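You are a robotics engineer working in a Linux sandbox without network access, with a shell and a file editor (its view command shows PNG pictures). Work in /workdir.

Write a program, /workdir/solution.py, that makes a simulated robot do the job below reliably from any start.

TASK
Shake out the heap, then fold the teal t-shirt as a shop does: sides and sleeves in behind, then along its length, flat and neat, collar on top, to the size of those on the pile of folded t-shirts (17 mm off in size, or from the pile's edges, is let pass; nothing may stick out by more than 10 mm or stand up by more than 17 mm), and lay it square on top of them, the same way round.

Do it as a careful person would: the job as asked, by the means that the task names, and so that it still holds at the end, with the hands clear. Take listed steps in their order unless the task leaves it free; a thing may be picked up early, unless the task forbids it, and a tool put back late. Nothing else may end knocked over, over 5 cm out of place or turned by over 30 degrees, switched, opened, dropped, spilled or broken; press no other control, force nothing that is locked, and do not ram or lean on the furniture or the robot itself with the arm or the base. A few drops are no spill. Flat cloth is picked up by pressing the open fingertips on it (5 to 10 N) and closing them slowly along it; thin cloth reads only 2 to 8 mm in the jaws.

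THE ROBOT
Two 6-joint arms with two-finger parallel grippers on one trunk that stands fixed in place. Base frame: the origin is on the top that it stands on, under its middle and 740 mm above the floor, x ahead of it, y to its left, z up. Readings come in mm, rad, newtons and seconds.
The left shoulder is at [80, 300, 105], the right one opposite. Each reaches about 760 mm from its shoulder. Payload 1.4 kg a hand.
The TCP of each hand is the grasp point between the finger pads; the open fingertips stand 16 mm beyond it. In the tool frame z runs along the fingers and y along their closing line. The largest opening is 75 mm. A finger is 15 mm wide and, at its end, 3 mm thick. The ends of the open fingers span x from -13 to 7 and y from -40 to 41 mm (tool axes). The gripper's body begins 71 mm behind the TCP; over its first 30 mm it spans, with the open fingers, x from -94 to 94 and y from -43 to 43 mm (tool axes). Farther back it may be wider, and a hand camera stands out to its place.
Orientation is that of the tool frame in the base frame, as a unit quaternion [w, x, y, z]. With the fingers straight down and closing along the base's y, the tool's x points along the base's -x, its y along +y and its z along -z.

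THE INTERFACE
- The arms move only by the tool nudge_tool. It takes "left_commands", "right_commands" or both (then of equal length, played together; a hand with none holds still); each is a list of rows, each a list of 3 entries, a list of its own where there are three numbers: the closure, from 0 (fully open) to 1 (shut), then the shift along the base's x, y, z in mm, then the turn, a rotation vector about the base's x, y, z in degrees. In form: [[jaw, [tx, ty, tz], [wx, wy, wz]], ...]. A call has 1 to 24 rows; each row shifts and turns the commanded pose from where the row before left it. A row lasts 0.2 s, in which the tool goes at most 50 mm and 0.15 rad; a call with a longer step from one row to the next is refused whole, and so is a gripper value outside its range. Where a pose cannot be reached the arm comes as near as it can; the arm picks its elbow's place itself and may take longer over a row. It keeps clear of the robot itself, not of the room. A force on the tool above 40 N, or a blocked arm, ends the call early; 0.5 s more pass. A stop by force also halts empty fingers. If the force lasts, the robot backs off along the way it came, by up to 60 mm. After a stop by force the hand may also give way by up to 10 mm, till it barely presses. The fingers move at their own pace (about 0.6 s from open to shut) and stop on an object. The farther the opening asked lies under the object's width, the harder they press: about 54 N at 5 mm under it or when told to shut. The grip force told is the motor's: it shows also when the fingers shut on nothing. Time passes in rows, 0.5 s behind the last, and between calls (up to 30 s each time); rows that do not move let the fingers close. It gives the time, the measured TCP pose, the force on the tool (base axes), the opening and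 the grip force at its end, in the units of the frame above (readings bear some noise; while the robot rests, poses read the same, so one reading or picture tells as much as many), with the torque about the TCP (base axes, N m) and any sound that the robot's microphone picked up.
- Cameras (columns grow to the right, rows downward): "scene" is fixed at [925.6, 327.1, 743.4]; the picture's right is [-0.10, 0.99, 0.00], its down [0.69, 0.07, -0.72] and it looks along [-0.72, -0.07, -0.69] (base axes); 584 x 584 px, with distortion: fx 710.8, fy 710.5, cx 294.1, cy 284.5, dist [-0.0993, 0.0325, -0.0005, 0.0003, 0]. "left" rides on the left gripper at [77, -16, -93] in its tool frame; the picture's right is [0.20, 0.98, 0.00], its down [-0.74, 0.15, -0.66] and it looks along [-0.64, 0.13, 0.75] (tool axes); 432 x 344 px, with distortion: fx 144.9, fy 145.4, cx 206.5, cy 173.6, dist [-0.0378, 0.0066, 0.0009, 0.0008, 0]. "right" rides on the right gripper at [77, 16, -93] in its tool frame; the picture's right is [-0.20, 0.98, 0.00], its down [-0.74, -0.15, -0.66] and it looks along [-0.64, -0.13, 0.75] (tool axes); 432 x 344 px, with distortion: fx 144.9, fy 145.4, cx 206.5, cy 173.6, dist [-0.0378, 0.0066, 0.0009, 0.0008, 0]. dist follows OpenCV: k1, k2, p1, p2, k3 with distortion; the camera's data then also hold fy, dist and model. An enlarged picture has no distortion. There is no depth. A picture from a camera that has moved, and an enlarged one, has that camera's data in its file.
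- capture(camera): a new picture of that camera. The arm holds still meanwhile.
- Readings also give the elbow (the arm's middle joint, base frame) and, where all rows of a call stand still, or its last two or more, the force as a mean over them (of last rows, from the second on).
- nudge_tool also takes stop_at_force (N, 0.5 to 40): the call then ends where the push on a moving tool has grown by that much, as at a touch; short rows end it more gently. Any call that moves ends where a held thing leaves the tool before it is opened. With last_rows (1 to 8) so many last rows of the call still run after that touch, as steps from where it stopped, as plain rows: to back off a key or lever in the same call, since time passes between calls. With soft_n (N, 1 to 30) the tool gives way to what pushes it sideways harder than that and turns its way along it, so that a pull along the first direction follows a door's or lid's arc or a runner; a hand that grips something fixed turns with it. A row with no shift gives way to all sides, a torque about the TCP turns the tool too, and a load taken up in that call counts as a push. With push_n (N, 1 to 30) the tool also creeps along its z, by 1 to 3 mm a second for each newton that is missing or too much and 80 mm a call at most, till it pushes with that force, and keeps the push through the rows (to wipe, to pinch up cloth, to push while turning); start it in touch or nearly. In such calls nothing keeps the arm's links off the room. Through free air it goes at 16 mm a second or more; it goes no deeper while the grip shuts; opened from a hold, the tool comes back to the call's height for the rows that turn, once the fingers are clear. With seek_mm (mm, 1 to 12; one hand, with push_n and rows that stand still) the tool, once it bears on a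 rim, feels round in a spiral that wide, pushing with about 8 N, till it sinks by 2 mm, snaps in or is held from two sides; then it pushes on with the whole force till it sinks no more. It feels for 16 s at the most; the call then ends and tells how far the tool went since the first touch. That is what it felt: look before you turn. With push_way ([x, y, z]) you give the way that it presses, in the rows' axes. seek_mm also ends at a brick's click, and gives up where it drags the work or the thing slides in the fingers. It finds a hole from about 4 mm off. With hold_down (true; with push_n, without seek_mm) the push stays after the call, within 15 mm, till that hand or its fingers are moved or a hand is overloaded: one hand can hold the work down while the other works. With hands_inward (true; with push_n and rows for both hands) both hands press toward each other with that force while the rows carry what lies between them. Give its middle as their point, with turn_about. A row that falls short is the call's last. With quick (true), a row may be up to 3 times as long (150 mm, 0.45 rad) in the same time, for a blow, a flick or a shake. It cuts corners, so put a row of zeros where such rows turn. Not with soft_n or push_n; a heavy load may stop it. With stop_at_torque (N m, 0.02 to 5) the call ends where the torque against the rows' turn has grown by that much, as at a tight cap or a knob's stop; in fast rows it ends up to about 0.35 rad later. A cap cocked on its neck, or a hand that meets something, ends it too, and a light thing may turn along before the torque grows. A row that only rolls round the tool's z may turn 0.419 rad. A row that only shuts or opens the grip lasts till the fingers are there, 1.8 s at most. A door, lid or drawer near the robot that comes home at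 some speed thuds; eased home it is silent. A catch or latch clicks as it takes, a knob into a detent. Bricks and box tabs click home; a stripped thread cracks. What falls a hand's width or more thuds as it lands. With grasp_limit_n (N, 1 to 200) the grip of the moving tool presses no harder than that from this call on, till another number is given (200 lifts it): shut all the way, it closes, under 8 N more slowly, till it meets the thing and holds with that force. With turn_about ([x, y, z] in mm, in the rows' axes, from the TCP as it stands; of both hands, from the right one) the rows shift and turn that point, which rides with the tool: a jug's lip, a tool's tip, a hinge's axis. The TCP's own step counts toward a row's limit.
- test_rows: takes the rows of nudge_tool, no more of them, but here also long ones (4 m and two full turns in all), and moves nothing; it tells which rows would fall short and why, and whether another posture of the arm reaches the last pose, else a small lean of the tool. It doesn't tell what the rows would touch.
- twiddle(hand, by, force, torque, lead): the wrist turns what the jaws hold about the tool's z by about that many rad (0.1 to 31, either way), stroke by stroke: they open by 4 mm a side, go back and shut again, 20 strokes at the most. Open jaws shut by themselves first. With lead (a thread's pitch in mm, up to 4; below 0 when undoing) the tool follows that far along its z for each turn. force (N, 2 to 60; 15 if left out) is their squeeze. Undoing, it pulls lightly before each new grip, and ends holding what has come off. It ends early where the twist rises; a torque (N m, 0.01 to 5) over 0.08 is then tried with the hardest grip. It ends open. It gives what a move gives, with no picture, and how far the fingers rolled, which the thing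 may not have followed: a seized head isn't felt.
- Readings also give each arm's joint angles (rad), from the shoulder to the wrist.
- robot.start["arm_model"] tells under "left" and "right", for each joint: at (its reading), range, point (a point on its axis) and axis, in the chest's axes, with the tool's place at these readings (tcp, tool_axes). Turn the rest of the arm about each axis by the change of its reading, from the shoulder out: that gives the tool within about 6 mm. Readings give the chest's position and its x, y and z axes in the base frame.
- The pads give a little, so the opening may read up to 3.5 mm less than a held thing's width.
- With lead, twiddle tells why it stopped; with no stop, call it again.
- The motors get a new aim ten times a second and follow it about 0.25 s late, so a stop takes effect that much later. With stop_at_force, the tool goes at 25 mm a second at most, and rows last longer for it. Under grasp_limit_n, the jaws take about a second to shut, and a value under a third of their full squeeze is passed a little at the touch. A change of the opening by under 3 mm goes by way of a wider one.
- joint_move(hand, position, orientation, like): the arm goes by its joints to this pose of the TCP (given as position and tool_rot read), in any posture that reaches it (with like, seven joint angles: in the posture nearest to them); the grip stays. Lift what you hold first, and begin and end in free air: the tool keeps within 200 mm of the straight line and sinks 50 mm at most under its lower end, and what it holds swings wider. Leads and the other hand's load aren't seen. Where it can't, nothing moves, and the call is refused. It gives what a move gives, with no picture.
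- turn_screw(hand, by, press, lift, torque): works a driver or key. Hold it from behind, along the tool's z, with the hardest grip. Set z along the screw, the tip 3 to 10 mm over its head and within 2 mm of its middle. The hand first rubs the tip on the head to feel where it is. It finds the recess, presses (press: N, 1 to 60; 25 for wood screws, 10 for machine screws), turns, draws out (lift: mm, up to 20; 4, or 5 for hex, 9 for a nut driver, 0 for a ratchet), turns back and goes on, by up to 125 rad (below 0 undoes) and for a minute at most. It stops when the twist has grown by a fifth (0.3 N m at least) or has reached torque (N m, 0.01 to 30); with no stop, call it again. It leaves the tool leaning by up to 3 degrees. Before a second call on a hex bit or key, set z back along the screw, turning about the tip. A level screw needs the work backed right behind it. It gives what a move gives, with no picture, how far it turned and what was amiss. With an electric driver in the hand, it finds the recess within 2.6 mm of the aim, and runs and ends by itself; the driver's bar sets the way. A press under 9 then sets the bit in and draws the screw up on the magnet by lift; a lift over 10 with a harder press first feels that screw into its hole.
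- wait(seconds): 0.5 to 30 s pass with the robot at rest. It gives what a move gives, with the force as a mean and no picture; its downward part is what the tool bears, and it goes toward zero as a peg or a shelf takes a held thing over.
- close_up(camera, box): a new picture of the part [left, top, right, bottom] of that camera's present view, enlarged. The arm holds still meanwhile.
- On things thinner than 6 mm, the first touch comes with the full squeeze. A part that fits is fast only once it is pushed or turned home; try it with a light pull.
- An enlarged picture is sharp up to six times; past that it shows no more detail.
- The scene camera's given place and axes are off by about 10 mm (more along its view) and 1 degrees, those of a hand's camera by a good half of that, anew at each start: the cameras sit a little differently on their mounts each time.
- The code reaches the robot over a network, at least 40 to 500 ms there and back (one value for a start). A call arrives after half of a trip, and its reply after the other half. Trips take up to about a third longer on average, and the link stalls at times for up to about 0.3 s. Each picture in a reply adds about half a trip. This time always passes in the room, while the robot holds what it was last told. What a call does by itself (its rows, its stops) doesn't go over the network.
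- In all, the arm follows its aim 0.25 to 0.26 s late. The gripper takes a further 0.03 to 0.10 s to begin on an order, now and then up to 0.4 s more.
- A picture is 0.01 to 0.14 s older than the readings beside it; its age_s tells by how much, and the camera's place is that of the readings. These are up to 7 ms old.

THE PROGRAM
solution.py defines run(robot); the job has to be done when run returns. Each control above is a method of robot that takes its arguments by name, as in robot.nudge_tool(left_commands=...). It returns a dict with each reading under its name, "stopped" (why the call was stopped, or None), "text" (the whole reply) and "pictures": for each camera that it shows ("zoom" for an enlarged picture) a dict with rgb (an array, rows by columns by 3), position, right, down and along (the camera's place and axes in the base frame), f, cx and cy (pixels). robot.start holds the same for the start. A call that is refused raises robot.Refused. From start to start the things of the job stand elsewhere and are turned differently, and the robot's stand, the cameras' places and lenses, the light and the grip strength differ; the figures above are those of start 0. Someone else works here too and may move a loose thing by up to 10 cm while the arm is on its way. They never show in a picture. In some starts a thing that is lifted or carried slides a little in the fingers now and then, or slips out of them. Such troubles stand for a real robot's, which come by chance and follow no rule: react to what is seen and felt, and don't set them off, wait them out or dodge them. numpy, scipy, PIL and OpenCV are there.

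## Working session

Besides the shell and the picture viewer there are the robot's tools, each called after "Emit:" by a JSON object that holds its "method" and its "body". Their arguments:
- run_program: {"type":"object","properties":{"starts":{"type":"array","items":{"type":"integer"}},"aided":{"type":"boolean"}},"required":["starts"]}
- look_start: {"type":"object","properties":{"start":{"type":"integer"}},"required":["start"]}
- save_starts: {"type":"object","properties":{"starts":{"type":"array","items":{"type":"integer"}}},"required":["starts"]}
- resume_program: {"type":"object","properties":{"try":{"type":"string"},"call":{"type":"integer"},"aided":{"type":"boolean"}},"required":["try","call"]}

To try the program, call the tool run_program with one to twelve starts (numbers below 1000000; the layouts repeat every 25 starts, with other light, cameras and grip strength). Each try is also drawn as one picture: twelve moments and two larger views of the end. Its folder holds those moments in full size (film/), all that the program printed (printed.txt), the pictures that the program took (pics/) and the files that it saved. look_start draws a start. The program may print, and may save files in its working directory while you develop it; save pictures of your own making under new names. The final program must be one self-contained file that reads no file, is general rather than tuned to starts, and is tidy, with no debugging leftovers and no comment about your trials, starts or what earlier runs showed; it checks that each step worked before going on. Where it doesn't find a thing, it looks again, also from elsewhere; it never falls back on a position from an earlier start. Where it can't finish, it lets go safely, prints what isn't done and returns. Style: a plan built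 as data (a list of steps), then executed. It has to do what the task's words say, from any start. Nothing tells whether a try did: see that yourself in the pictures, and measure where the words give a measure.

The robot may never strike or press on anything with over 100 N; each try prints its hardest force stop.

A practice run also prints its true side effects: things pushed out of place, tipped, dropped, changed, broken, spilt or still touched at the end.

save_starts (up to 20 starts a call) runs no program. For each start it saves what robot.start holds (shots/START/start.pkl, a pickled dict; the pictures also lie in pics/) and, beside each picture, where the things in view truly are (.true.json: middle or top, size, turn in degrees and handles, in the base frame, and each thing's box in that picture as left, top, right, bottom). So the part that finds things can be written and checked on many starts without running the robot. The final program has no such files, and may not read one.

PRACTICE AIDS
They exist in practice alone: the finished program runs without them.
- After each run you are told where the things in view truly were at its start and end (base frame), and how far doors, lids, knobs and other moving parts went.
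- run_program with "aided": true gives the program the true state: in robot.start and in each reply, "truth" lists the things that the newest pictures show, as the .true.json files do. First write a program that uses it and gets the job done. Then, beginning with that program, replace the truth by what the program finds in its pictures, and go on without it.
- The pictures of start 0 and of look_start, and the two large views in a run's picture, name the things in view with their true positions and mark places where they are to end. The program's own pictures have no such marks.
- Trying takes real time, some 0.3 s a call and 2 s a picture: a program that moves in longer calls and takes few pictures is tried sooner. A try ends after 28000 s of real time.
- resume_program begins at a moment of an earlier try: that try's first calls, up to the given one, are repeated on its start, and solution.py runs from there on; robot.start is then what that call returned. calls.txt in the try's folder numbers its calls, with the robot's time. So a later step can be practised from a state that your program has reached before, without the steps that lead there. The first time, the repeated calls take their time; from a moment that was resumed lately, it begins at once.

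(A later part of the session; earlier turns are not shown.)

View /workdir/dev/m1.png

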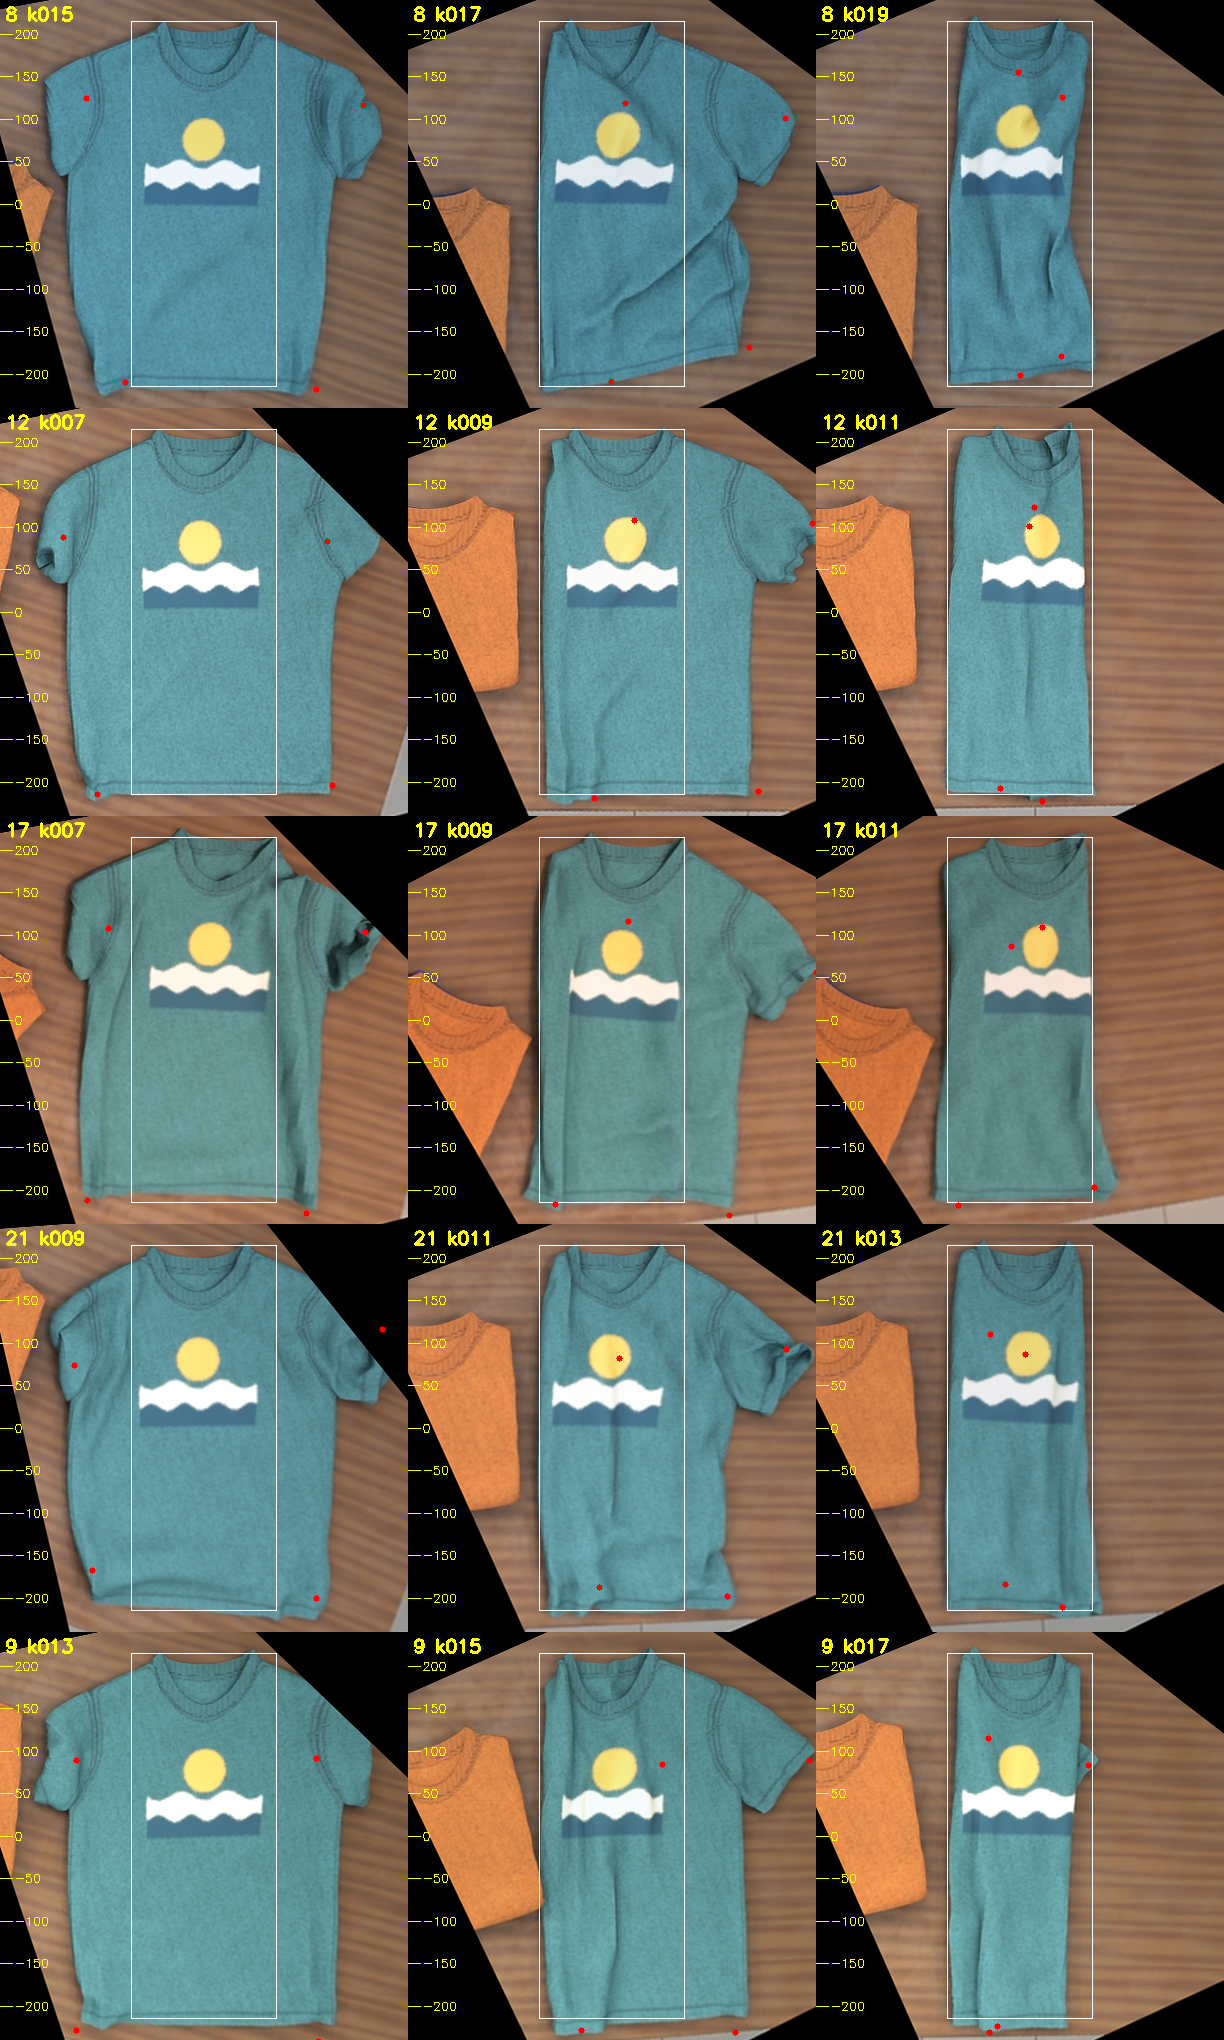

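```bash
cd /workdir/dev; wc -l src/*.py; cat x_var.py; cat src/h_run.py; cat src/g_job.py
```

```text
  259 src/a_model.py
  176 src/b_arms.py
  232 src/c_eyes.py
  144 src/d_things.py
   65 src/e_shirt.py
  170 src/f_bench.py
  277 src/g_job.py
   42 src/h_run.py
 1365 total
_S=[1,2,5,6,7,8,9,12,15,17,20,21]; _i=_S.index(_START) if _START in _S else _START
V.update(half=(52,61)[_i%2],first=-10,second=(-13,-21)[_i//2%2],hem=-4,crease=-6)
CAP[:]=[54,68]
_run=run
def run(robot):
    trace('VARIANT',V)
    try: _run(robot)
    except Exception:
        import traceback; trace('CRASH',traceback.format_exc())
    trace('END min',round((_time.time()-_T0)/60))
MOST_STEPS = 30


def carry_out(job, plan):
    """Always take the latest step of the plan that the shirt is ready for; folds only in their order."""
    taken = []
    while len(taken) < MOST_STEPS:
        latest = max(3, taken[-1] + 1 if taken else 0)
        if len(taken) > 2 and len(set(taken[-3:])) == 1 and taken[-1] > 0:
            latest = 0
        index, subject = next((i, subject) for i in range(latest, -1, -1) if (subject := plan[i].needs()) is not None)
        if plan[index].act is None:
            return True
        if out_of_time(taken, index): return False  #dev
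        print(plan[index].name)
        trace('OP', plan[index].name, 'min', round((_time.time() - _T0) / 60))  #dev
        taken.append(index)
        try:
            job.laid = plan[index].act(subject)
        except Trouble as trouble:
            print('trouble:', trouble)
            trace('TROUBLE', trouble); glance(job)  #dev
            job.recover()
    return False


def run(robot):
    job = Job(robot)
    plan = [Step('string the heap out', job.loose_end, job.string_out),
            Step('shake it out by two corners', job.far_corners, job.spread),
            Step('lay it flat from its hem', job.hem, job.spread_from_hem),
            Step('fold the first side in behind', job.first_crease, job.fold_first_side),
            Step('fold the second side in behind', job.second_crease, job.fold_second_side),
            Step('fold it along its length onto the pile', job.strip, job.fold_onto_pile),
            Step('done', job.on_pile, None)]
    try:
        job.survey()
        done = carry_out(job, plan)
    except Trouble as trouble:
        print('giving up:', trouble)
        done = False
    print('The teal shirt lies folded on the pile.' if done else 'Not done: the teal shirt is not neatly folded on the pile.')
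# ------------------------------------------------------------------ the job

Step = collections.namedtuple('Step', 'name needs act')     # needs() gives what act works on, or None


def distance(first, second):
    return np.linalg.norm(first[:2] - second[:2])


class Job(Bench):
    """The steps by which the shirt gets from the heap onto the pile."""

    def __init__(self, robot):
        super().__init__(robot)
        self.side = 1                   # 1 where the pile lies to the right of the free table, else -1
        self.laid = None                # the frame in which the last step left the cloth, and how many hands held it

    def survey(self):
        views = self.eyes.calibrate()
        self.top = free_top(self.eyes, views)
        self.pile = self.planner.pile = Pile(self.eyes, views)
        self.side = 1 if self.pile.frame.origin[1] < 0 else -1
        keep('survey', top=self.top, pile=dict(self.pile.__dict__, frame=(self.pile.frame.origin, self.pile.frame.angle)), errors=self.eyes.errors, wood=self.eyes.wood)  #dev
        trace(_time.ctime(), 'pile', _f(self.pile.frame.origin), round(self.pile.frame.angle), round(self.pile.length), round(self.pile.width), self.pile.height)  #dev
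        self.find_cloth(Cloth(self.eyes, views, 4).middle)

    def crease(self, side):
        """How far the crease on that side lies from the shirt's axis, at the collar and at the hem.

        It narrows toward the collar, since the shoulders spread again when the sleeves hang in the last fold."""
        return self.pile.width / 2 + np.array([V['first'] if side == self.side else V['second'], V['hem']])

    # what the steps need to see

    def face_down(self):
        shirt = flat_shirt(self.cloth)
        return shirt if shirt and self.cloth.print is None else None

    def loose_end(self):
        """The end to hang the cloth from: what hung lowest, one that brings the front to the top, or a pointed one."""
        cloth, shirt = self.cloth, self.face_down()
        frame, hands = self.laid or (None, 0)
        if shirt:
            return cloth.outline[(shirt.local(cloth.outline) @ [-1, self.side]).argmax()]
        if hands:
            return cloth.outline[frame.local(cloth.outline)[:, 0].argmin()]
        if frame and cloth.chest:
            return cloth.outline[(cloth.chest.local(cloth.outline) @ [0.3, -self.side]).argmax()]
        return min(cloth.ends(), key=cloth.bluntness)

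    def far_corners(self):
        """Two corners to spread the cloth by: its ends, or what hung lowest and the end that is farther from that."""
        cloth = self.cloth
        frame, hands = self.laid or (None, 0)
        if hands == 0 or (hands == 2 and cloth.area < OPENED):
            return None
        corners = cloth.ends()
        if hands == 2 and not (cloth.chest and cloth.chest.ahead @ frame.ahead > 0.8):
            ahead, left = frame.local(cloth.outline).T
            lowest = cloth.outline[ahead.argmin()]
            corners = lowest, max(cloth.outline[[left.argmin(), left.argmax()]], key=lambda end: distance(end, lowest))
        corners = self.shared_out(corners)
        face_up = not cloth.chest or level(corners[1] - corners[0]) @ cloth.chest.left > 0
        return corners if face_up and distance(*corners) > 380 and in_reach(zip(HANDS, corners), 40) else None

    def hem(self):
        """Grips at both corners of the hem."""
        found = self.cloth.area > OPENED and not self.face_down() and hem_of(self.cloth, 6)
        if not found:
            return None
        hem, half = found
        points = self.shared_out([hem(14, side * (half - 28), 2) for side in (1, -1)])
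        return {hand: (point, hem.angle) for hand, point in zip(HANDS, points)} if in_reach(zip(HANDS, points)) else None

    def along_crease(self, shirt, side):
        """Grips at both ends of the crease on that side of the shirt."""
        (collar_hand, hem_hand), (collar, hem) = HANDS[::self.side], self.crease(side)
        spots = shirt.place(np.linspace((0, side * collar), (-450, side * hem), 226))
        footing = self.cloth.footing(spots, shirt.angle)
        if (footing > 12).sum() < 150:
            return None
        points = {collar_hand: spots[footing > 5][0], hem_hand: spots[footing > 12][-1]}
        return {hand: (level(point, 2), shirt.angle) for hand, point in points.items()} if in_reach(points.items()) else None

    def first_crease(self):
        shirt = flat_shirt(self.cloth)
        return self.along_crease(shirt, self.side) if shirt and face_up(self.cloth, shirt) else None

    def folded_side(self, sides):
        """The shirt's frame, if it lies face up with these sides folded in along their creases."""
        edges = np.concatenate([np.linspace(*np.c_[[0, -450], side * (self.crease(side) + 4)], 16)[2:13] for side in sides])
        shirt, misfit = self.cloth.fitted(self.laid[0], np.r_[edges, COLLAR_MARKS])
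        trace('  sides?', _f(shirt.origin[:2]), round(shirt.angle), _f(misfit), _f(extent(self.cloth, shirt)), self.cloth.print is not None and _f(shirt.local(self.cloth.print)))  #dev
        neat = np.percentile(np.abs(misfit), 90) < 18 and np.ptp(extent(self.cloth, shirt)) > SHORTEST - 10
        return shirt if neat and face_up(self.cloth, shirt) else None

    def second_crease(self):
        shirt = self.laid and self.folded_side([self.side])
        return shirt and self.along_crease(shirt, -self.side)

    def strip(self):
        return self.laid and self.folded_side([1, -1])

    def faults(self):
        """What is amiss with the folded shirt on the pile."""
        cloth, pile = self.cloth, self.pile
        ahead, left = pile.frame.local(cloth.outline).T
        half = np.array([pile.length, pile.width]) / 2 + RIM
        beyond = np.array([[-ahead.min(), -left.min()], [ahead.max(), left.max()]]) - half
        flanks = np.abs(ahead + 15) < half[0] - 35
        edges = [-left[flanks & (left < 0)], left[flanks & (left > 0)], -ahead[(np.abs(left) < half[1] - 30) & (ahead < 0)]]
        if np.abs(beyond).max() > 60 or not all(map(len, edges)):
            return ['it is not on the pile']
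        bulge = max(side - np.median(edge) for side, edge in zip((-left.min(), left.max(), -ahead.min()), edges))
        hump = cloth.hump(pile.frame)
        trace('RESULT back,right,front,left', _f(beyond.ravel()), 'size', _f(beyond.sum(0)), 'bulges', _f([side - np.median(edge) for side, edge in zip((-left.min(), left.max(), -ahead.min()), edges)]), 'hump', hump, 'pile', round(pile.length), round(pile.width), pile.height); mark(outline_of(pile.mask), (255, 128, 0), True); final_look(self)  #dev
        checks = {'it is not the right way round': cloth.chest and cloth.chest.ahead @ pile.frame.ahead > 0.9,
                  'it is off in size': np.abs(beyond.sum(0)).max() <= 14,
                  "it is off the pile's edges": -14 <= beyond.min() and beyond.max() <= 10,
                  'a part sticks out': bulge <= 10,
                  'a part stands up': hump <= 15}
        return [fault for fault, passed in checks.items() if not passed]

    def on_pile(self):
        faults = self.faults()
        if faults:
            print('not good enough:', '; '.join(faults))
            trace('FAULTS', faults)  #dev
        return None if faults else self.cloth

    # the steps

    def string_out(self, end):
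        """Hang the cloth from one end and lay it out in a line: its lowest corner becomes the other end."""
        hand = min(HANDS, key=lambda each: straining(each, end) + 600 * (MIRROR[each] == self.side))
        yaw = bearing(level(end) - BASE[hand])
        point = self.lying_at(self.cloth.hold_near(end, yaw))
        far_hand = other(hand)
        angles = {angle: 0.0 for angle in range(0, 360, 10) if MIRROR[hand] * heading(angle)[1] < -0.3}
        frame = self.place_for(angles, mirrored([(20, 40), (-150, 90), (-450, 90)]),
                               [(hand, 0, 0, FARTHEST), (hand, -430, 0, FARTHEST), (far_hand, -430, 0, 560)])
        above = (level(self.cloth.middle) + frame(-400)) / 2
        reach = level(above - BASE[hand])
        above += reach * (np.clip(np.linalg.norm(reach), 300, 480) / np.linalg.norm(reach) - 1)
        lift, lay = [point + 50 * UP, above + 590 * UP], [frame(-430, 0, 490), frame(-30, 0, 50), frame(0, 0, 15)]
        self.pinch({hand: (point, yaw)}, {hand: lift}, swing=10)
        for way in (lift, lay):
            turn = bearing(way[-1] - BASE[hand]) - bearing(self.arms.tip(hand) - BASE[hand])
            self.carry({hand: way}, step=36, turn=turn)
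        self.arms.release([hand])
        self.find_cloth(frame(-230))
        return frame, 1

    def hang_and_lay(self, grips, span, path, angles, outline, later, shake=False, **manner):
        """Let the cloth hang taut between both hands, and lay it down along a path of (ahead, up) in a frame.

        That frame is chosen among the angles, for the outline and for the points that the hands must reach later."""
        way = 1 if heading(next(iter(angles)))[0] > 0 else -1
        ends = [(hand, ahead, -way * MIRROR[hand] * span / 2, farthest) for hand in HANDS
                for ahead, farthest in ((0, 620), (path[0][0], 670))]
        frame = self.place_for(angles, outline, ends + later)
        lay = np.array([[*frame(ahead, 0, up), 90 + wrap(frame.angle + 90 * way - 90), span] for ahead, up in path])
        first, last = pose_of({hand: grip[0] for hand, grip in grips.items()}), lay[0] + [0, 0, 35, 0, 0]
        lift = [first + [0, 0, 45, 0, 0]]
        for share in (0.15, 0.4, 0.7, 1):
            pose = first + (last - first) * share
            pose[:2] += (self.cloth.middle - (first[:2] + last[:2]) / 2) * 2 * share * (1 - share)
            pose[2] = last[2] * min(1, 0.25 + 1.7 * share)
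            lift.append(pose)
        self.pinch(grips, abreast([*lift, *lay]), **manner)
        self.carry(abreast(lift), step=30)
        glance(self)  #dev
        taut = distance(*(fingertips(hand, self.arms.measured(hand)) for hand in HANDS))
        last[4] = lay[:, 4] = min(span, taut + 14)
        if shake:
            self.shake(last)
        self.carry(abreast(lay), step=24)
        self.arms.release(HANDS)
        self.find_cloth(frame(path[0][0] / 2))
        return frame

    def shake(self, pose):
        still = {hand: self.arms.joints[hand] for hand in HANDS}
        raised = self.planner.route(still, abreast([pose + [0, 0, 70, 0, -10]]), 200)[0][-1]
        self.arms.play([raised, raised, still, still] * 2, quick=True)

    def shared_out(self, corners):
        """Two corners, for the left hand and the right one."""
        def cost(pair):
            crossing = max(0, abs(wrap(bearing(pair[0] - pair[1]) - 90)) - 90)
            return sum(straining(hand, corner, 630) for hand, corner in zip(HANDS, pair)) + 5 * crossing ** 2

        return min(itertools.permutations(corners), key=cost)

    def spread(self, corners):
        """Shake the cloth by two corners and lay it out toward the robot."""
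        yaw = bearing(corners[0] - corners[1])
        points = [self.lying_at(self.cloth.hold_near(corner, yaw)) for corner in corners]
        span = max(distance(*corners) + 10, SLEEVE_SPAN) - sum(map(distance, points, corners))
        lower_corners = [(hand, -290, MIRROR[hand] * 130, FARTHEST) for hand in HANDS]
        frame = self.hang_and_lay({hand: (point, yaw) for hand, point in zip(HANDS, points)}, span,
                                  [(-310, 325), (-35, 45), (0, 10)], dict.fromkeys(range(140, 221, 5), 0.0),
                                  mirrored([(10, span / 2), (-100, 160), (-310, 160)]), lower_corners, shake=True)
        return frame, 2

    def spread_from_hem(self, grips):
        """Hang the shirt from the corners of its hem and lay it out with the collar toward the robot."""
        span, length = distance(grips['left'][0], grips['right'][0]) - 20, 411
        collar_hand, hem_hand = HANDS[::self.side]
        crease_ends = [(collar_hand, 35 - length, -90 * self.side, FARTHEST), (hem_hand, -5, -90 * self.side, 605)]
        outline = mirrored([(20, 150), (-190, 155), (-290, 190), (-length, 70)])
        frame = self.hang_and_lay(grips, span, [(-length, length + 15), (-35, 45), (0, 10)],
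                                  dict.fromkeys(range(-30, 31, 3), 0.0), outline, crease_ends, inward=14)
        return frame, 0

    def fold_first_side(self, grips):
        """Hang the shirt from the line of one crease and lay it down onto the side that hangs beyond it."""
        side, half = self.side, self.pile.width / 2
        span = distance(grips['left'][0], grips['right'][0]) + 14
        best = bearing([math.copysign(1, self.pile.frame.ahead[0]), side])
        angles = {best + 90 * side + turn: 1.0 * turn ** 2 for turn in range(-30, 31, 3)}
        next_crease = [(hand, 25 - 2 * half, MIRROR[hand] * span / 2, FARTHEST) for hand in HANDS]
        outline = np.array([(25, 205), (-210, 205), (-220, 0), (-280, -110), (-210, -190), (25, -215)]) * [1, side]
        frame = self.hang_and_lay(grips, span, [(-265, 320), (-250, 255), (-35, 45), (0, 8)], angles, outline, next_crease)
        return Frame(frame(25 - half, -side * (span / 2 + 30)), frame.angle - 90 * side), 0

    def fold_second_side(self, grips):
        """Lift the other crease over the shirt and lay it back, so that the side slides in behind."""
        collar_hand, hem_hand = HANDS[::self.side]
        lift, lay = {}, {}
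        collar, hem = self.crease(1) + self.crease(-1)
        ways = {collar_hand: (7, [(collar - 10, 175), (collar + 18, 150), (48, 35)]),      # high, so that the sleeve hangs free
                hem_hand: (-7, [(hem - 20, 148), (hem - 5, 100), (68, 35)])}
        for hand, (stretch, over) in ways.items():
            way = [Frame(*grips[hand])(stretch, self.side * inward, up) for inward, up in [(20, 35), (75, 118), *over, (0, 8)]]
            lift[hand], lay[hand] = way[:3], way[3:]
        self.pinch(grips, {hand: lift[hand] + lay[hand] for hand in HANDS})
        self.carry(lift, step=20)
        glance(self)  #dev
        self.carry(lay, step=15)
        self.arms.release(HANDS)
        self.find_cloth(self.laid[0](-215), 6)
        return self.laid

    def fold_onto_pile(self, shirt):
        """Lift the strip by its middle, so that it hangs doubled, and lay it on the pile with the collar's half on top."""
        pile = self.find_pile()
        way = 1 if shirt.ahead[0] < 0 else -1
        crease, top = V['crease'] - pile.length, pile.height + 20
        grips = {hand: (shirt(crease, way * MIRROR[hand] * V['half'], 3), shirt.angle + 90) for hand in HANDS}
        first = pose_of({hand: grips[hand][0] for hand in HANDS}) + [0, 0, 0, 0, 4]
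        line = first[3] + wrap(pile.frame.angle - shirt.angle)
        lay = [[*pile.frame(ahead - pile.length / 2, 0, top + up), line, first[4]]
               for ahead, up in ((246, 222), (236, 200), (77, 50), (33, 18))]
        lift = [first + [0, 0, 60, 0, 0], *np.linspace(first + [0, 0, top + 222, 0, 0], lay[0], 3)]
        leans = [0, 25 * way, 40 * way]
        self.pinch(grips, abreast(lift + lay[1:]), [0] * 4 + leans, WIDE_OPEN, 9, 12, 4.5, 60)
        self.carry(abreast(lift[:2]), step=20)
        scene_zoom(self.arms.robot, [shirt(i - 215, j, z) for i in (-150, 150) for j in (-170, 170) for z in (0, 300)])  #dev
        self.carry(abreast(lift[2:]), step=20)
        glance(self)  #dev
        self.carry(abreast(lay[1:]), step=13, leans=leans)
        trace('   ', describe(self.arms.joints)); glance(self)  #dev
        self.arms.release(HANDS, dict.fromkeys(HANDS, -45 * pile.frame.ahead + 8 * UP))
        self.find_cloth(pile.frame.origin, top + 8)
        return pile.frame, 0

    def recover(self):
        """After a trouble: let go, and look at the shirt anew."""
        for _ in range(4):
            try:
                self.let_go()
                return self.find_cloth(self.cloth.middle)
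            except Trouble as trouble:
                print('still in trouble:', trouble)
                trace('TROUBLE again', trouble)  #dev
        raise Trouble('the hands and the shirt could not be put in order')
```

```bash
cd /workdir/dev; cat src/f_bench.py; cat hooks.py; cat build.py
```

```text
# ------------------------------------------------------------------ handling cloth

NEAREST, FARTHEST = 200, 590            # from its base, where a hand works well on the table


def other(hand):
    return HANDS[hand == 'left']


def resting(hand):
    return lookout(hand, -0.6 * MIRROR[hand])


def straining(hand, points, farthest=FARTHEST):
    """A cost for working at these points: small within easy reach, large beyond it."""
    toward = np.asarray(points)[..., :2] - BASE[hand][:2]
    reach = np.linalg.norm(toward, axis=-1)
    return (np.maximum(0, reach - farthest) ** 2 + 0.002 * (reach - 400) ** 2
            + 0.5 * np.maximum(0, NEAREST - reach) ** 2 + 0.5 * np.maximum(0, 70 - toward[..., 0]) ** 2)


def in_reach(points, slack=0):
    """Whether each (hand, point) lies where that hand can pinch, or no more than `slack` beyond."""
    return all(np.linalg.norm(point[:2] - BASE[hand][:2]) < 655 + slack for hand, point in points)


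def abreast(poses):
    """Ways for both hands through poses (x, y, z, bearing from the right hand to the left one, span)."""
    poses = np.array(poses, float)
    across = np.array([heading(angle) * span / 2 for angle, span in poses[:, 3:]])
    return {'left': poses[:, :3] + across, 'right': poses[:, :3] - across}


def pose_of(points):
    across = points['left'] - points['right']
    return np.array([*(points['left'] + points['right']) / 2, 90 + wrap(bearing(across) - 90), np.linalg.norm(across[:2])])


class Bench:
    """The table as last seen, and the ways in which the hands pick cloth up from it and lay it down."""

    def __init__(self, robot):
        self.arms = Arms(robot)
        self.planner, self.eyes = self.arms.planner, Eyes(self.arms)
        self.top = self.pile = self.cloth = None

    def overlook(self, place):
        """Views from high up on both sides of a place."""
        yaws = {hand: math.radians(bearing(level(place) - BASE[hand])) - 0.5 * MIRROR[hand] for hand in HANDS}
        self.arms.travel({hand: lookout(hand, np.clip(yaws[hand], -0.65, 0.65)) for hand in HANDS}, SHUT)
        if any(self.arms.holds(hand) for hand in HANDS):
            raise Trouble('cloth hangs on a finger')
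        return [self.eyes.look(hand) for hand in HANDS]

    def enlarged(self, views, mask, height):
        outline = outline_of(grown(mask, 35))
        return [self.eyes.look_closely(view, np.c_[outline, np.full(len(outline), height)]) for view in views]

    def find_cloth(self, place, height=4):
        """Look at the shirt, first where it should be, and from other places until all of it is seen."""
        views = []
        for spot in (place, (400, 350), (400, -350), (400, 0)):
            views += self.overlook(spot)
            try:
                cloth = Cloth(self.eyes, views, height)
            except Trouble:
                continue
            if cloth.whole:
                close = self.enlarged(views if len(views) == 2 else self.overlook(cloth.middle), cloth.mask, height)
                closer = Cloth(self.eyes, close, height)
                self.cloth = closer if closer.whole else cloth
                record(self, close, height)  #dev
                return
        self.cloth = Cloth(self.eyes, views, height)
        record(self, views, height)  #dev

    def find_pile(self):
        views = self.overlook(self.pile.frame.origin)
        rough = Pile(self.eyes, views, self.pile.height)
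        views = self.enlarged(views, rough.mask, rough.height)
        self.pile = self.planner.pile = Pile(self.eyes, views)
        keep('pile', views=[view.__dict__ for view in views], wood=self.eyes.wood, height=rough.height)  #dev
        return self.pile

    def lying_at(self, point):
        """The height at which cloth is pinched at this point of the table or of the pile."""
        return level(point, self.pile.height + 14 if self.pile.distance(level(point)) < -5 else 2)

    def place_for(self, angles, outline, points):
        """The frame in which the outline lies on the free table and each (hand, ahead, left, farthest) is in reach.

        The angles that it may have come with costs of their own."""
        room = signed_depth(self.top & ~grown(self.pile.mask, 20))
        origins = MAP[::5, ::5][room[::5, ::5] > 0]
        edge = np.concatenate([np.linspace(a, b, 4, endpoint=False) for a, b in zip(outline, np.roll(outline, -1, 0))])
        best = []
        for angle, cost in angles.items():
            turn = Frame((0, 0), angle)
            cost += 0.3 * (np.maximum(0, 10 - sample(room, origins[:, None] + turn.place(edge))) ** 2).sum(1)
            for hand, ahead, left, farthest in points:
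                spots = origins + turn(ahead, left)[:2]
                cost += straining(hand, spots, farthest)
                cost += 0.1 * np.maximum(0, 60 - self.pile.distance(np.c_[spots, np.zeros(len(spots))])) ** 2
            best.append((Frame(origins[cost.argmin()], angle), cost.min()))
        frame, cost = min(best, key=lambda option: option[1])
        trace('  place', _f(frame.origin[:2]), round(frame.angle), 'cost', round(cost)); mark(frame.place(outline), (255, 255, 0), True)  #dev
        return frame

    def pinch(self, grips, ways, leans=None, jaw=HALF_OPEN, force=6, rows=5, least=EMPTY, swing=30, inward=0):
        """Pinch up the cloth at the grips ({hand: (point, ridge yaw)}), in a stance that suits the ways to come.

        The hands come `inward` mm nearer to their middle while they shut."""
        arms, hands = self.arms, list(grips)
        idle = {hand: resting(hand) for hand in HANDS if hand not in grips}
        posture, cost = self.planner.best_stance(dict(arms.joints, **idle), grips, ways, leans, swing)
        trace('  stance', round(cost), describe(posture, hands)); mark([grip[0] for grip in grips.values()])  #dev
        points = {hand: grips[hand][0] for hand in hands}
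        middle = np.mean(list(points.values()), 0)
        outward = {hand: (point - middle) / (np.linalg.norm(point - middle) + 1) for hand, point in points.items()}
        high, *above = (self.planner.shifted(posture, {hand: points[hand] + apart * outward[hand] + up * UP for hand in hands})
                        for apart, up in ((25, 130), (5, 75), (0, 45), (0, 32)))
        arms.travel(high, jaw)
        self.check_unmoved(points)
        arms.play([{hand: stage[hand] for hand in hands} for stage in above])
        for extra in (0, 4):
            arms.press({hand: points[hand] for hand in hands}, force + extra)
            arms.shut({hand: -inward * outward[hand] for hand in hands}, force + extra, rows)
            hands = [hand for hand in hands if arms.opening(hand) < least]
            if not hands:
                return
            arms.play([{hand: above[-1][hand] for hand in hands}] * 2, jaw)
        raise Trouble('the fingers caught too little cloth')

    def check_unmoved(self, points):
        red = self.eyes.colours([self.eyes.look(hand) for hand in points], max(point[2] for point in points.values()))[0]
        near = np.min([np.linalg.norm(MAP - point[:2], axis=-1) for point in points.values()], 0) < 110
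        expected = red[:, near & (self.cloth.depth > 12)]
        if (np.abs(expected) < 0.05).sum() > 0.15 * np.isfinite(expected).sum() + 30:
            raise Trouble('the shirt has moved')

    def carry(self, ways, **manner):
        """Move what the hands hold, and see that they still hold it."""
        self.arms.carry(ways, **manner)
        if not all(self.arms.holds(hand) for hand in ways):
            raise Trouble('the cloth slipped out')

    def let_go(self):
        """Lower whatever hangs from the hands onto the free table, open them and raise them."""
        arms = self.arms
        arms.anchor()
        for hand in HANDS:
            if arms.tip(hand)[2] < 110:
                arms.release([hand], jaw=min(HALF_OPEN, arms.jaw[hand]))
        holding = [hand for hand in HANDS if arms.holds(hand)]
        if not holding:
            return
        middle = np.mean([arms.tip(hand) for hand in holding], 0)
        room = signed_depth(self.top & ~self.pile.mask)
        spots = MAP[room > min(190, room.max() - 10)]
        spot = level(spots[sum(straining(hand, spots) for hand in holding).argmin()])
        if len(holding) == 2:
            span = pose_of({hand: arms.tip(hand) for hand in HANDS})[4]
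            arms.carry(abreast([[*spot[:2], height, 90, span] for height in (middle[2], 50)]), 30)
        else:
            hand = holding[0]
            arms.travel({other(hand): resting(other(hand))})
            arms.travel({hand: self.planner.stance(arms.joints, {hand: (spot + 250 * UP, bearing(spot - BASE[hand]), 0)}, 30)[0][hand]})
            arms.carry({hand: [spot + 50 * UP]}, 30)
        arms.release(holding, jaw=WIDE_OPEN)
        arms.carry({hand: [arms.tip(hand) + 100 * UP] for hand in holding}, 45)
import time as _time, pickle as _pickle, os as _os, inspect as _inspect
np.set_printoptions(linewidth=220, suppress=True)
_T=[_time.time()]; _LOG=[]; _N=[0]
def trace(*a):
    with open('log.txt','a') as f: print(*a,file=f)
def _f(v): return ','.join(str(int(round(x))) for x in v)
def trace_move(arms,rows):
    r=arms.reply; who=[f.function for f in _inspect.stack(0)[3:5]]; now=_time.time()
    extra=[l for l in r['text'].split('\n') if l and not any(l.startswith(x) for x in('left_','right_','time_s','chest','left joints','right joints','hardest','stops so','stopped'))]
    msg=f"  {who[1]}.{who[0]} t={r['time_s']} r{now-_T[0]:.0f}"; _T[0]=now
    for h in rows[0]:
        p=fingertips(h,arms.measured(h)); msg+=f" | {h[0]} {_f(p)} e {_f(p-fingertips(h,rows[-1][h][0]+arms.offset[h]) if np.abs(rows[-1][h][0]+arms.offset[h]-arms.joints[h]).max()>.3 else p-arms.tip(h))} F {_f(r[h+'_force'])} op {r[h+'_opening']}"
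    if len(rows[0])==2: msg+=f" gap {gaps(*[chain(h,arms.measured(h))[2] for h in HANDS]).min():.0f}"
    trace(msg,r['stopped'] or '',extra or '')
def describe(Q,hands=HANDS):
    out=[]
    for h in hands:
        R=chain(h,Q[h])[1]; y=ridge_of(R); out.append(f"{h[0]} yaw {y:.0f} tilt {math.degrees(math.atan2(R[:,2]@heading(y),-R[2,2])):.0f} lean {math.degrees(math.asin(R[2,1])):.0f}")
    return out
def keep(name,**things):
    _N[0]+=1; _pickle.dump(things,open(f'k{_N[0]:03d}_{name}.pkl','wb'))
def truth_of(robot,camera='scene'):
    r=robot.capture(camera=camera); return next((t for t in r.get('truth') or [] if 'teal' in t['name']),None)
def scene_zoom(robot,points):
    import sys; sys.path.insert(0,'/workdir/dev'); from geo import project
    d=_pickle.load(open('/workdir/shots/%d/start.pkl'%int(_os.getcwd().split('start')[-1]),'rb'))['pictures']['scene']; uv=project(d,np.array(points,float)); H,W=d['rgb'].shape[:2]; lo=np.clip(uv.min(0),0,[W-60,H-60]); hi=np.clip(uv.max(0),lo+50,[W,H])
    r=robot.close_up(camera='scene',box=[int(v) for v in(*lo,*hi)]); t=next((t for t in r.get('truth') or [] if 'teal' in t['name']),None)
    if t: trace('    ',str([t['own_corners'],t['neck'],t['corners']]).replace('.0','').replace(' ',''),t['lies_open'],t['top_z'])
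def record(bench,views,height):
    c=bench.cloth; t=truth_of(bench.arms.robot,views[0].hand) if AIDED[0] else None
    for v in views: v.__class__=View
    keep('cloth',views=[v.__dict__ for v in views],wood=bench.eyes.wood,height=height,truth=t,outline=c.outline,print=c.print,time=bench.arms.reply['time_s'])
    im=np.zeros(MAP.shape[:2]+(3,),np.float32); n=np.zeros(MAP.shape[:2])
    for v in views:
        tone,seen=v.from_above(height); w=seen/(np.linalg.norm(MAP-v.position[:2],axis=-1)**2+200**2)**4*1e20; im+=np.exp(tone-bench.eyes.wood[v.hand]+np.log([150,112,86]))*w[...,None]; n+=w
    im=np.clip(im/(n[...,None]+1e-9)-8,0,255).astype(np.uint8); _TOP[:]=[im]
    for p in (t['own_corners']+[t['neck']] if t else []): cv2.circle(im,tuple(to_cells(p).astype(int).tolist()),2,(255,0,0),-1)
    save_top()
    trace(f'SEEN k{_N[0]:03d} area {c.area:.0f} mid {_f(c.middle)} print {None if c.print is None else _f(c.print)}',t and (str([t['own_corners'],t['neck']]).replace('.0','').replace(' ',''),t['lies_open'],t['top_z']) or '')
def save_top(): cv2.imwrite(f'top{_N[0]:03d}.png',np.ascontiguousarray(_TOP[0].transpose(1,0,2)[70:420,170:620,::-1]))
def mark(points,colour=(255,0,255),line=False):
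    if not _TOP: return
    P=to_cells(np.array([np.asarray(p)[:2] for p in points])).round().astype(np.int32)
    if line: cv2.polylines(_TOP[0],[P],True,colour,1)
    else:
        for p in P: cv2.circle(_TOP[0],tuple(p.tolist()),4,colour,1)
    save_top()
_TOP=[]; AIDED=[True]
def glance(b):
    r=b.arms.robot.capture(camera='scene'); t=next((t for t in r.get('truth') or [] if 'teal' in t['name']),None)
    keep('glance',pic=r['pictures']['scene'],tips={h:b.arms.tip(h) for h in HANDS},truth=t)
    if r['pictures']['scene'] is not None: cv2.imwrite(f'gl{_N[0]:03d}.jpg',r['pictures']['scene']['rgb'][...,::-1])
    if t: trace(f'     gl{_N[0]:03d}',str([t['own_corners'],t['neck']]).replace('.0','').replace(' ',''),t['lies_open'],t['top_z'])
    b.glanced=t; b.scene=r['pictures']['scene']
_T0=_time.time(); _START=int(_os.getcwd().split('start')[-1]) if 'start' in _os.getcwd() else 0; V={}; CAP=[45,58]
def out_of_time(taken,index):
    m=(_time.time()-_T0)/60; return m>CAP[1] or (index<3 and m>CAP[0]-8*(2-index))
def final_look(job):
    scene_zoom(job.arms.robot,[job.pile.frame(i,j,z) for i in(-140,140) for j in(-130,130) for z in(0,90)])
    r=job.arms.robot.capture(camera='scene'); keep('truth',truth=r.get('truth'))
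# build.py [final] [extra files]: concatenates src/*.py into solution.py
import sys,glob
final='final' in sys.argv; extra=[a for a in sys.argv[1:] if a!='final']
parts=[open(f).read() for f in sorted(glob.glob('/workdir/dev/src/*.py'))]
if final: text='\n\n'.join(''.join(l for l in p.splitlines(True) if not l.rstrip().endswith('#dev')) for p in parts)
else: text='\n\n'.join([parts[0],open('/workdir/dev/hooks.py').read()]+parts[1:]+[open(f).read() for f in extra])
open('/workdir/solution.py','w').write(text); open('/workdir/dev/built.py','w').write(text)
```

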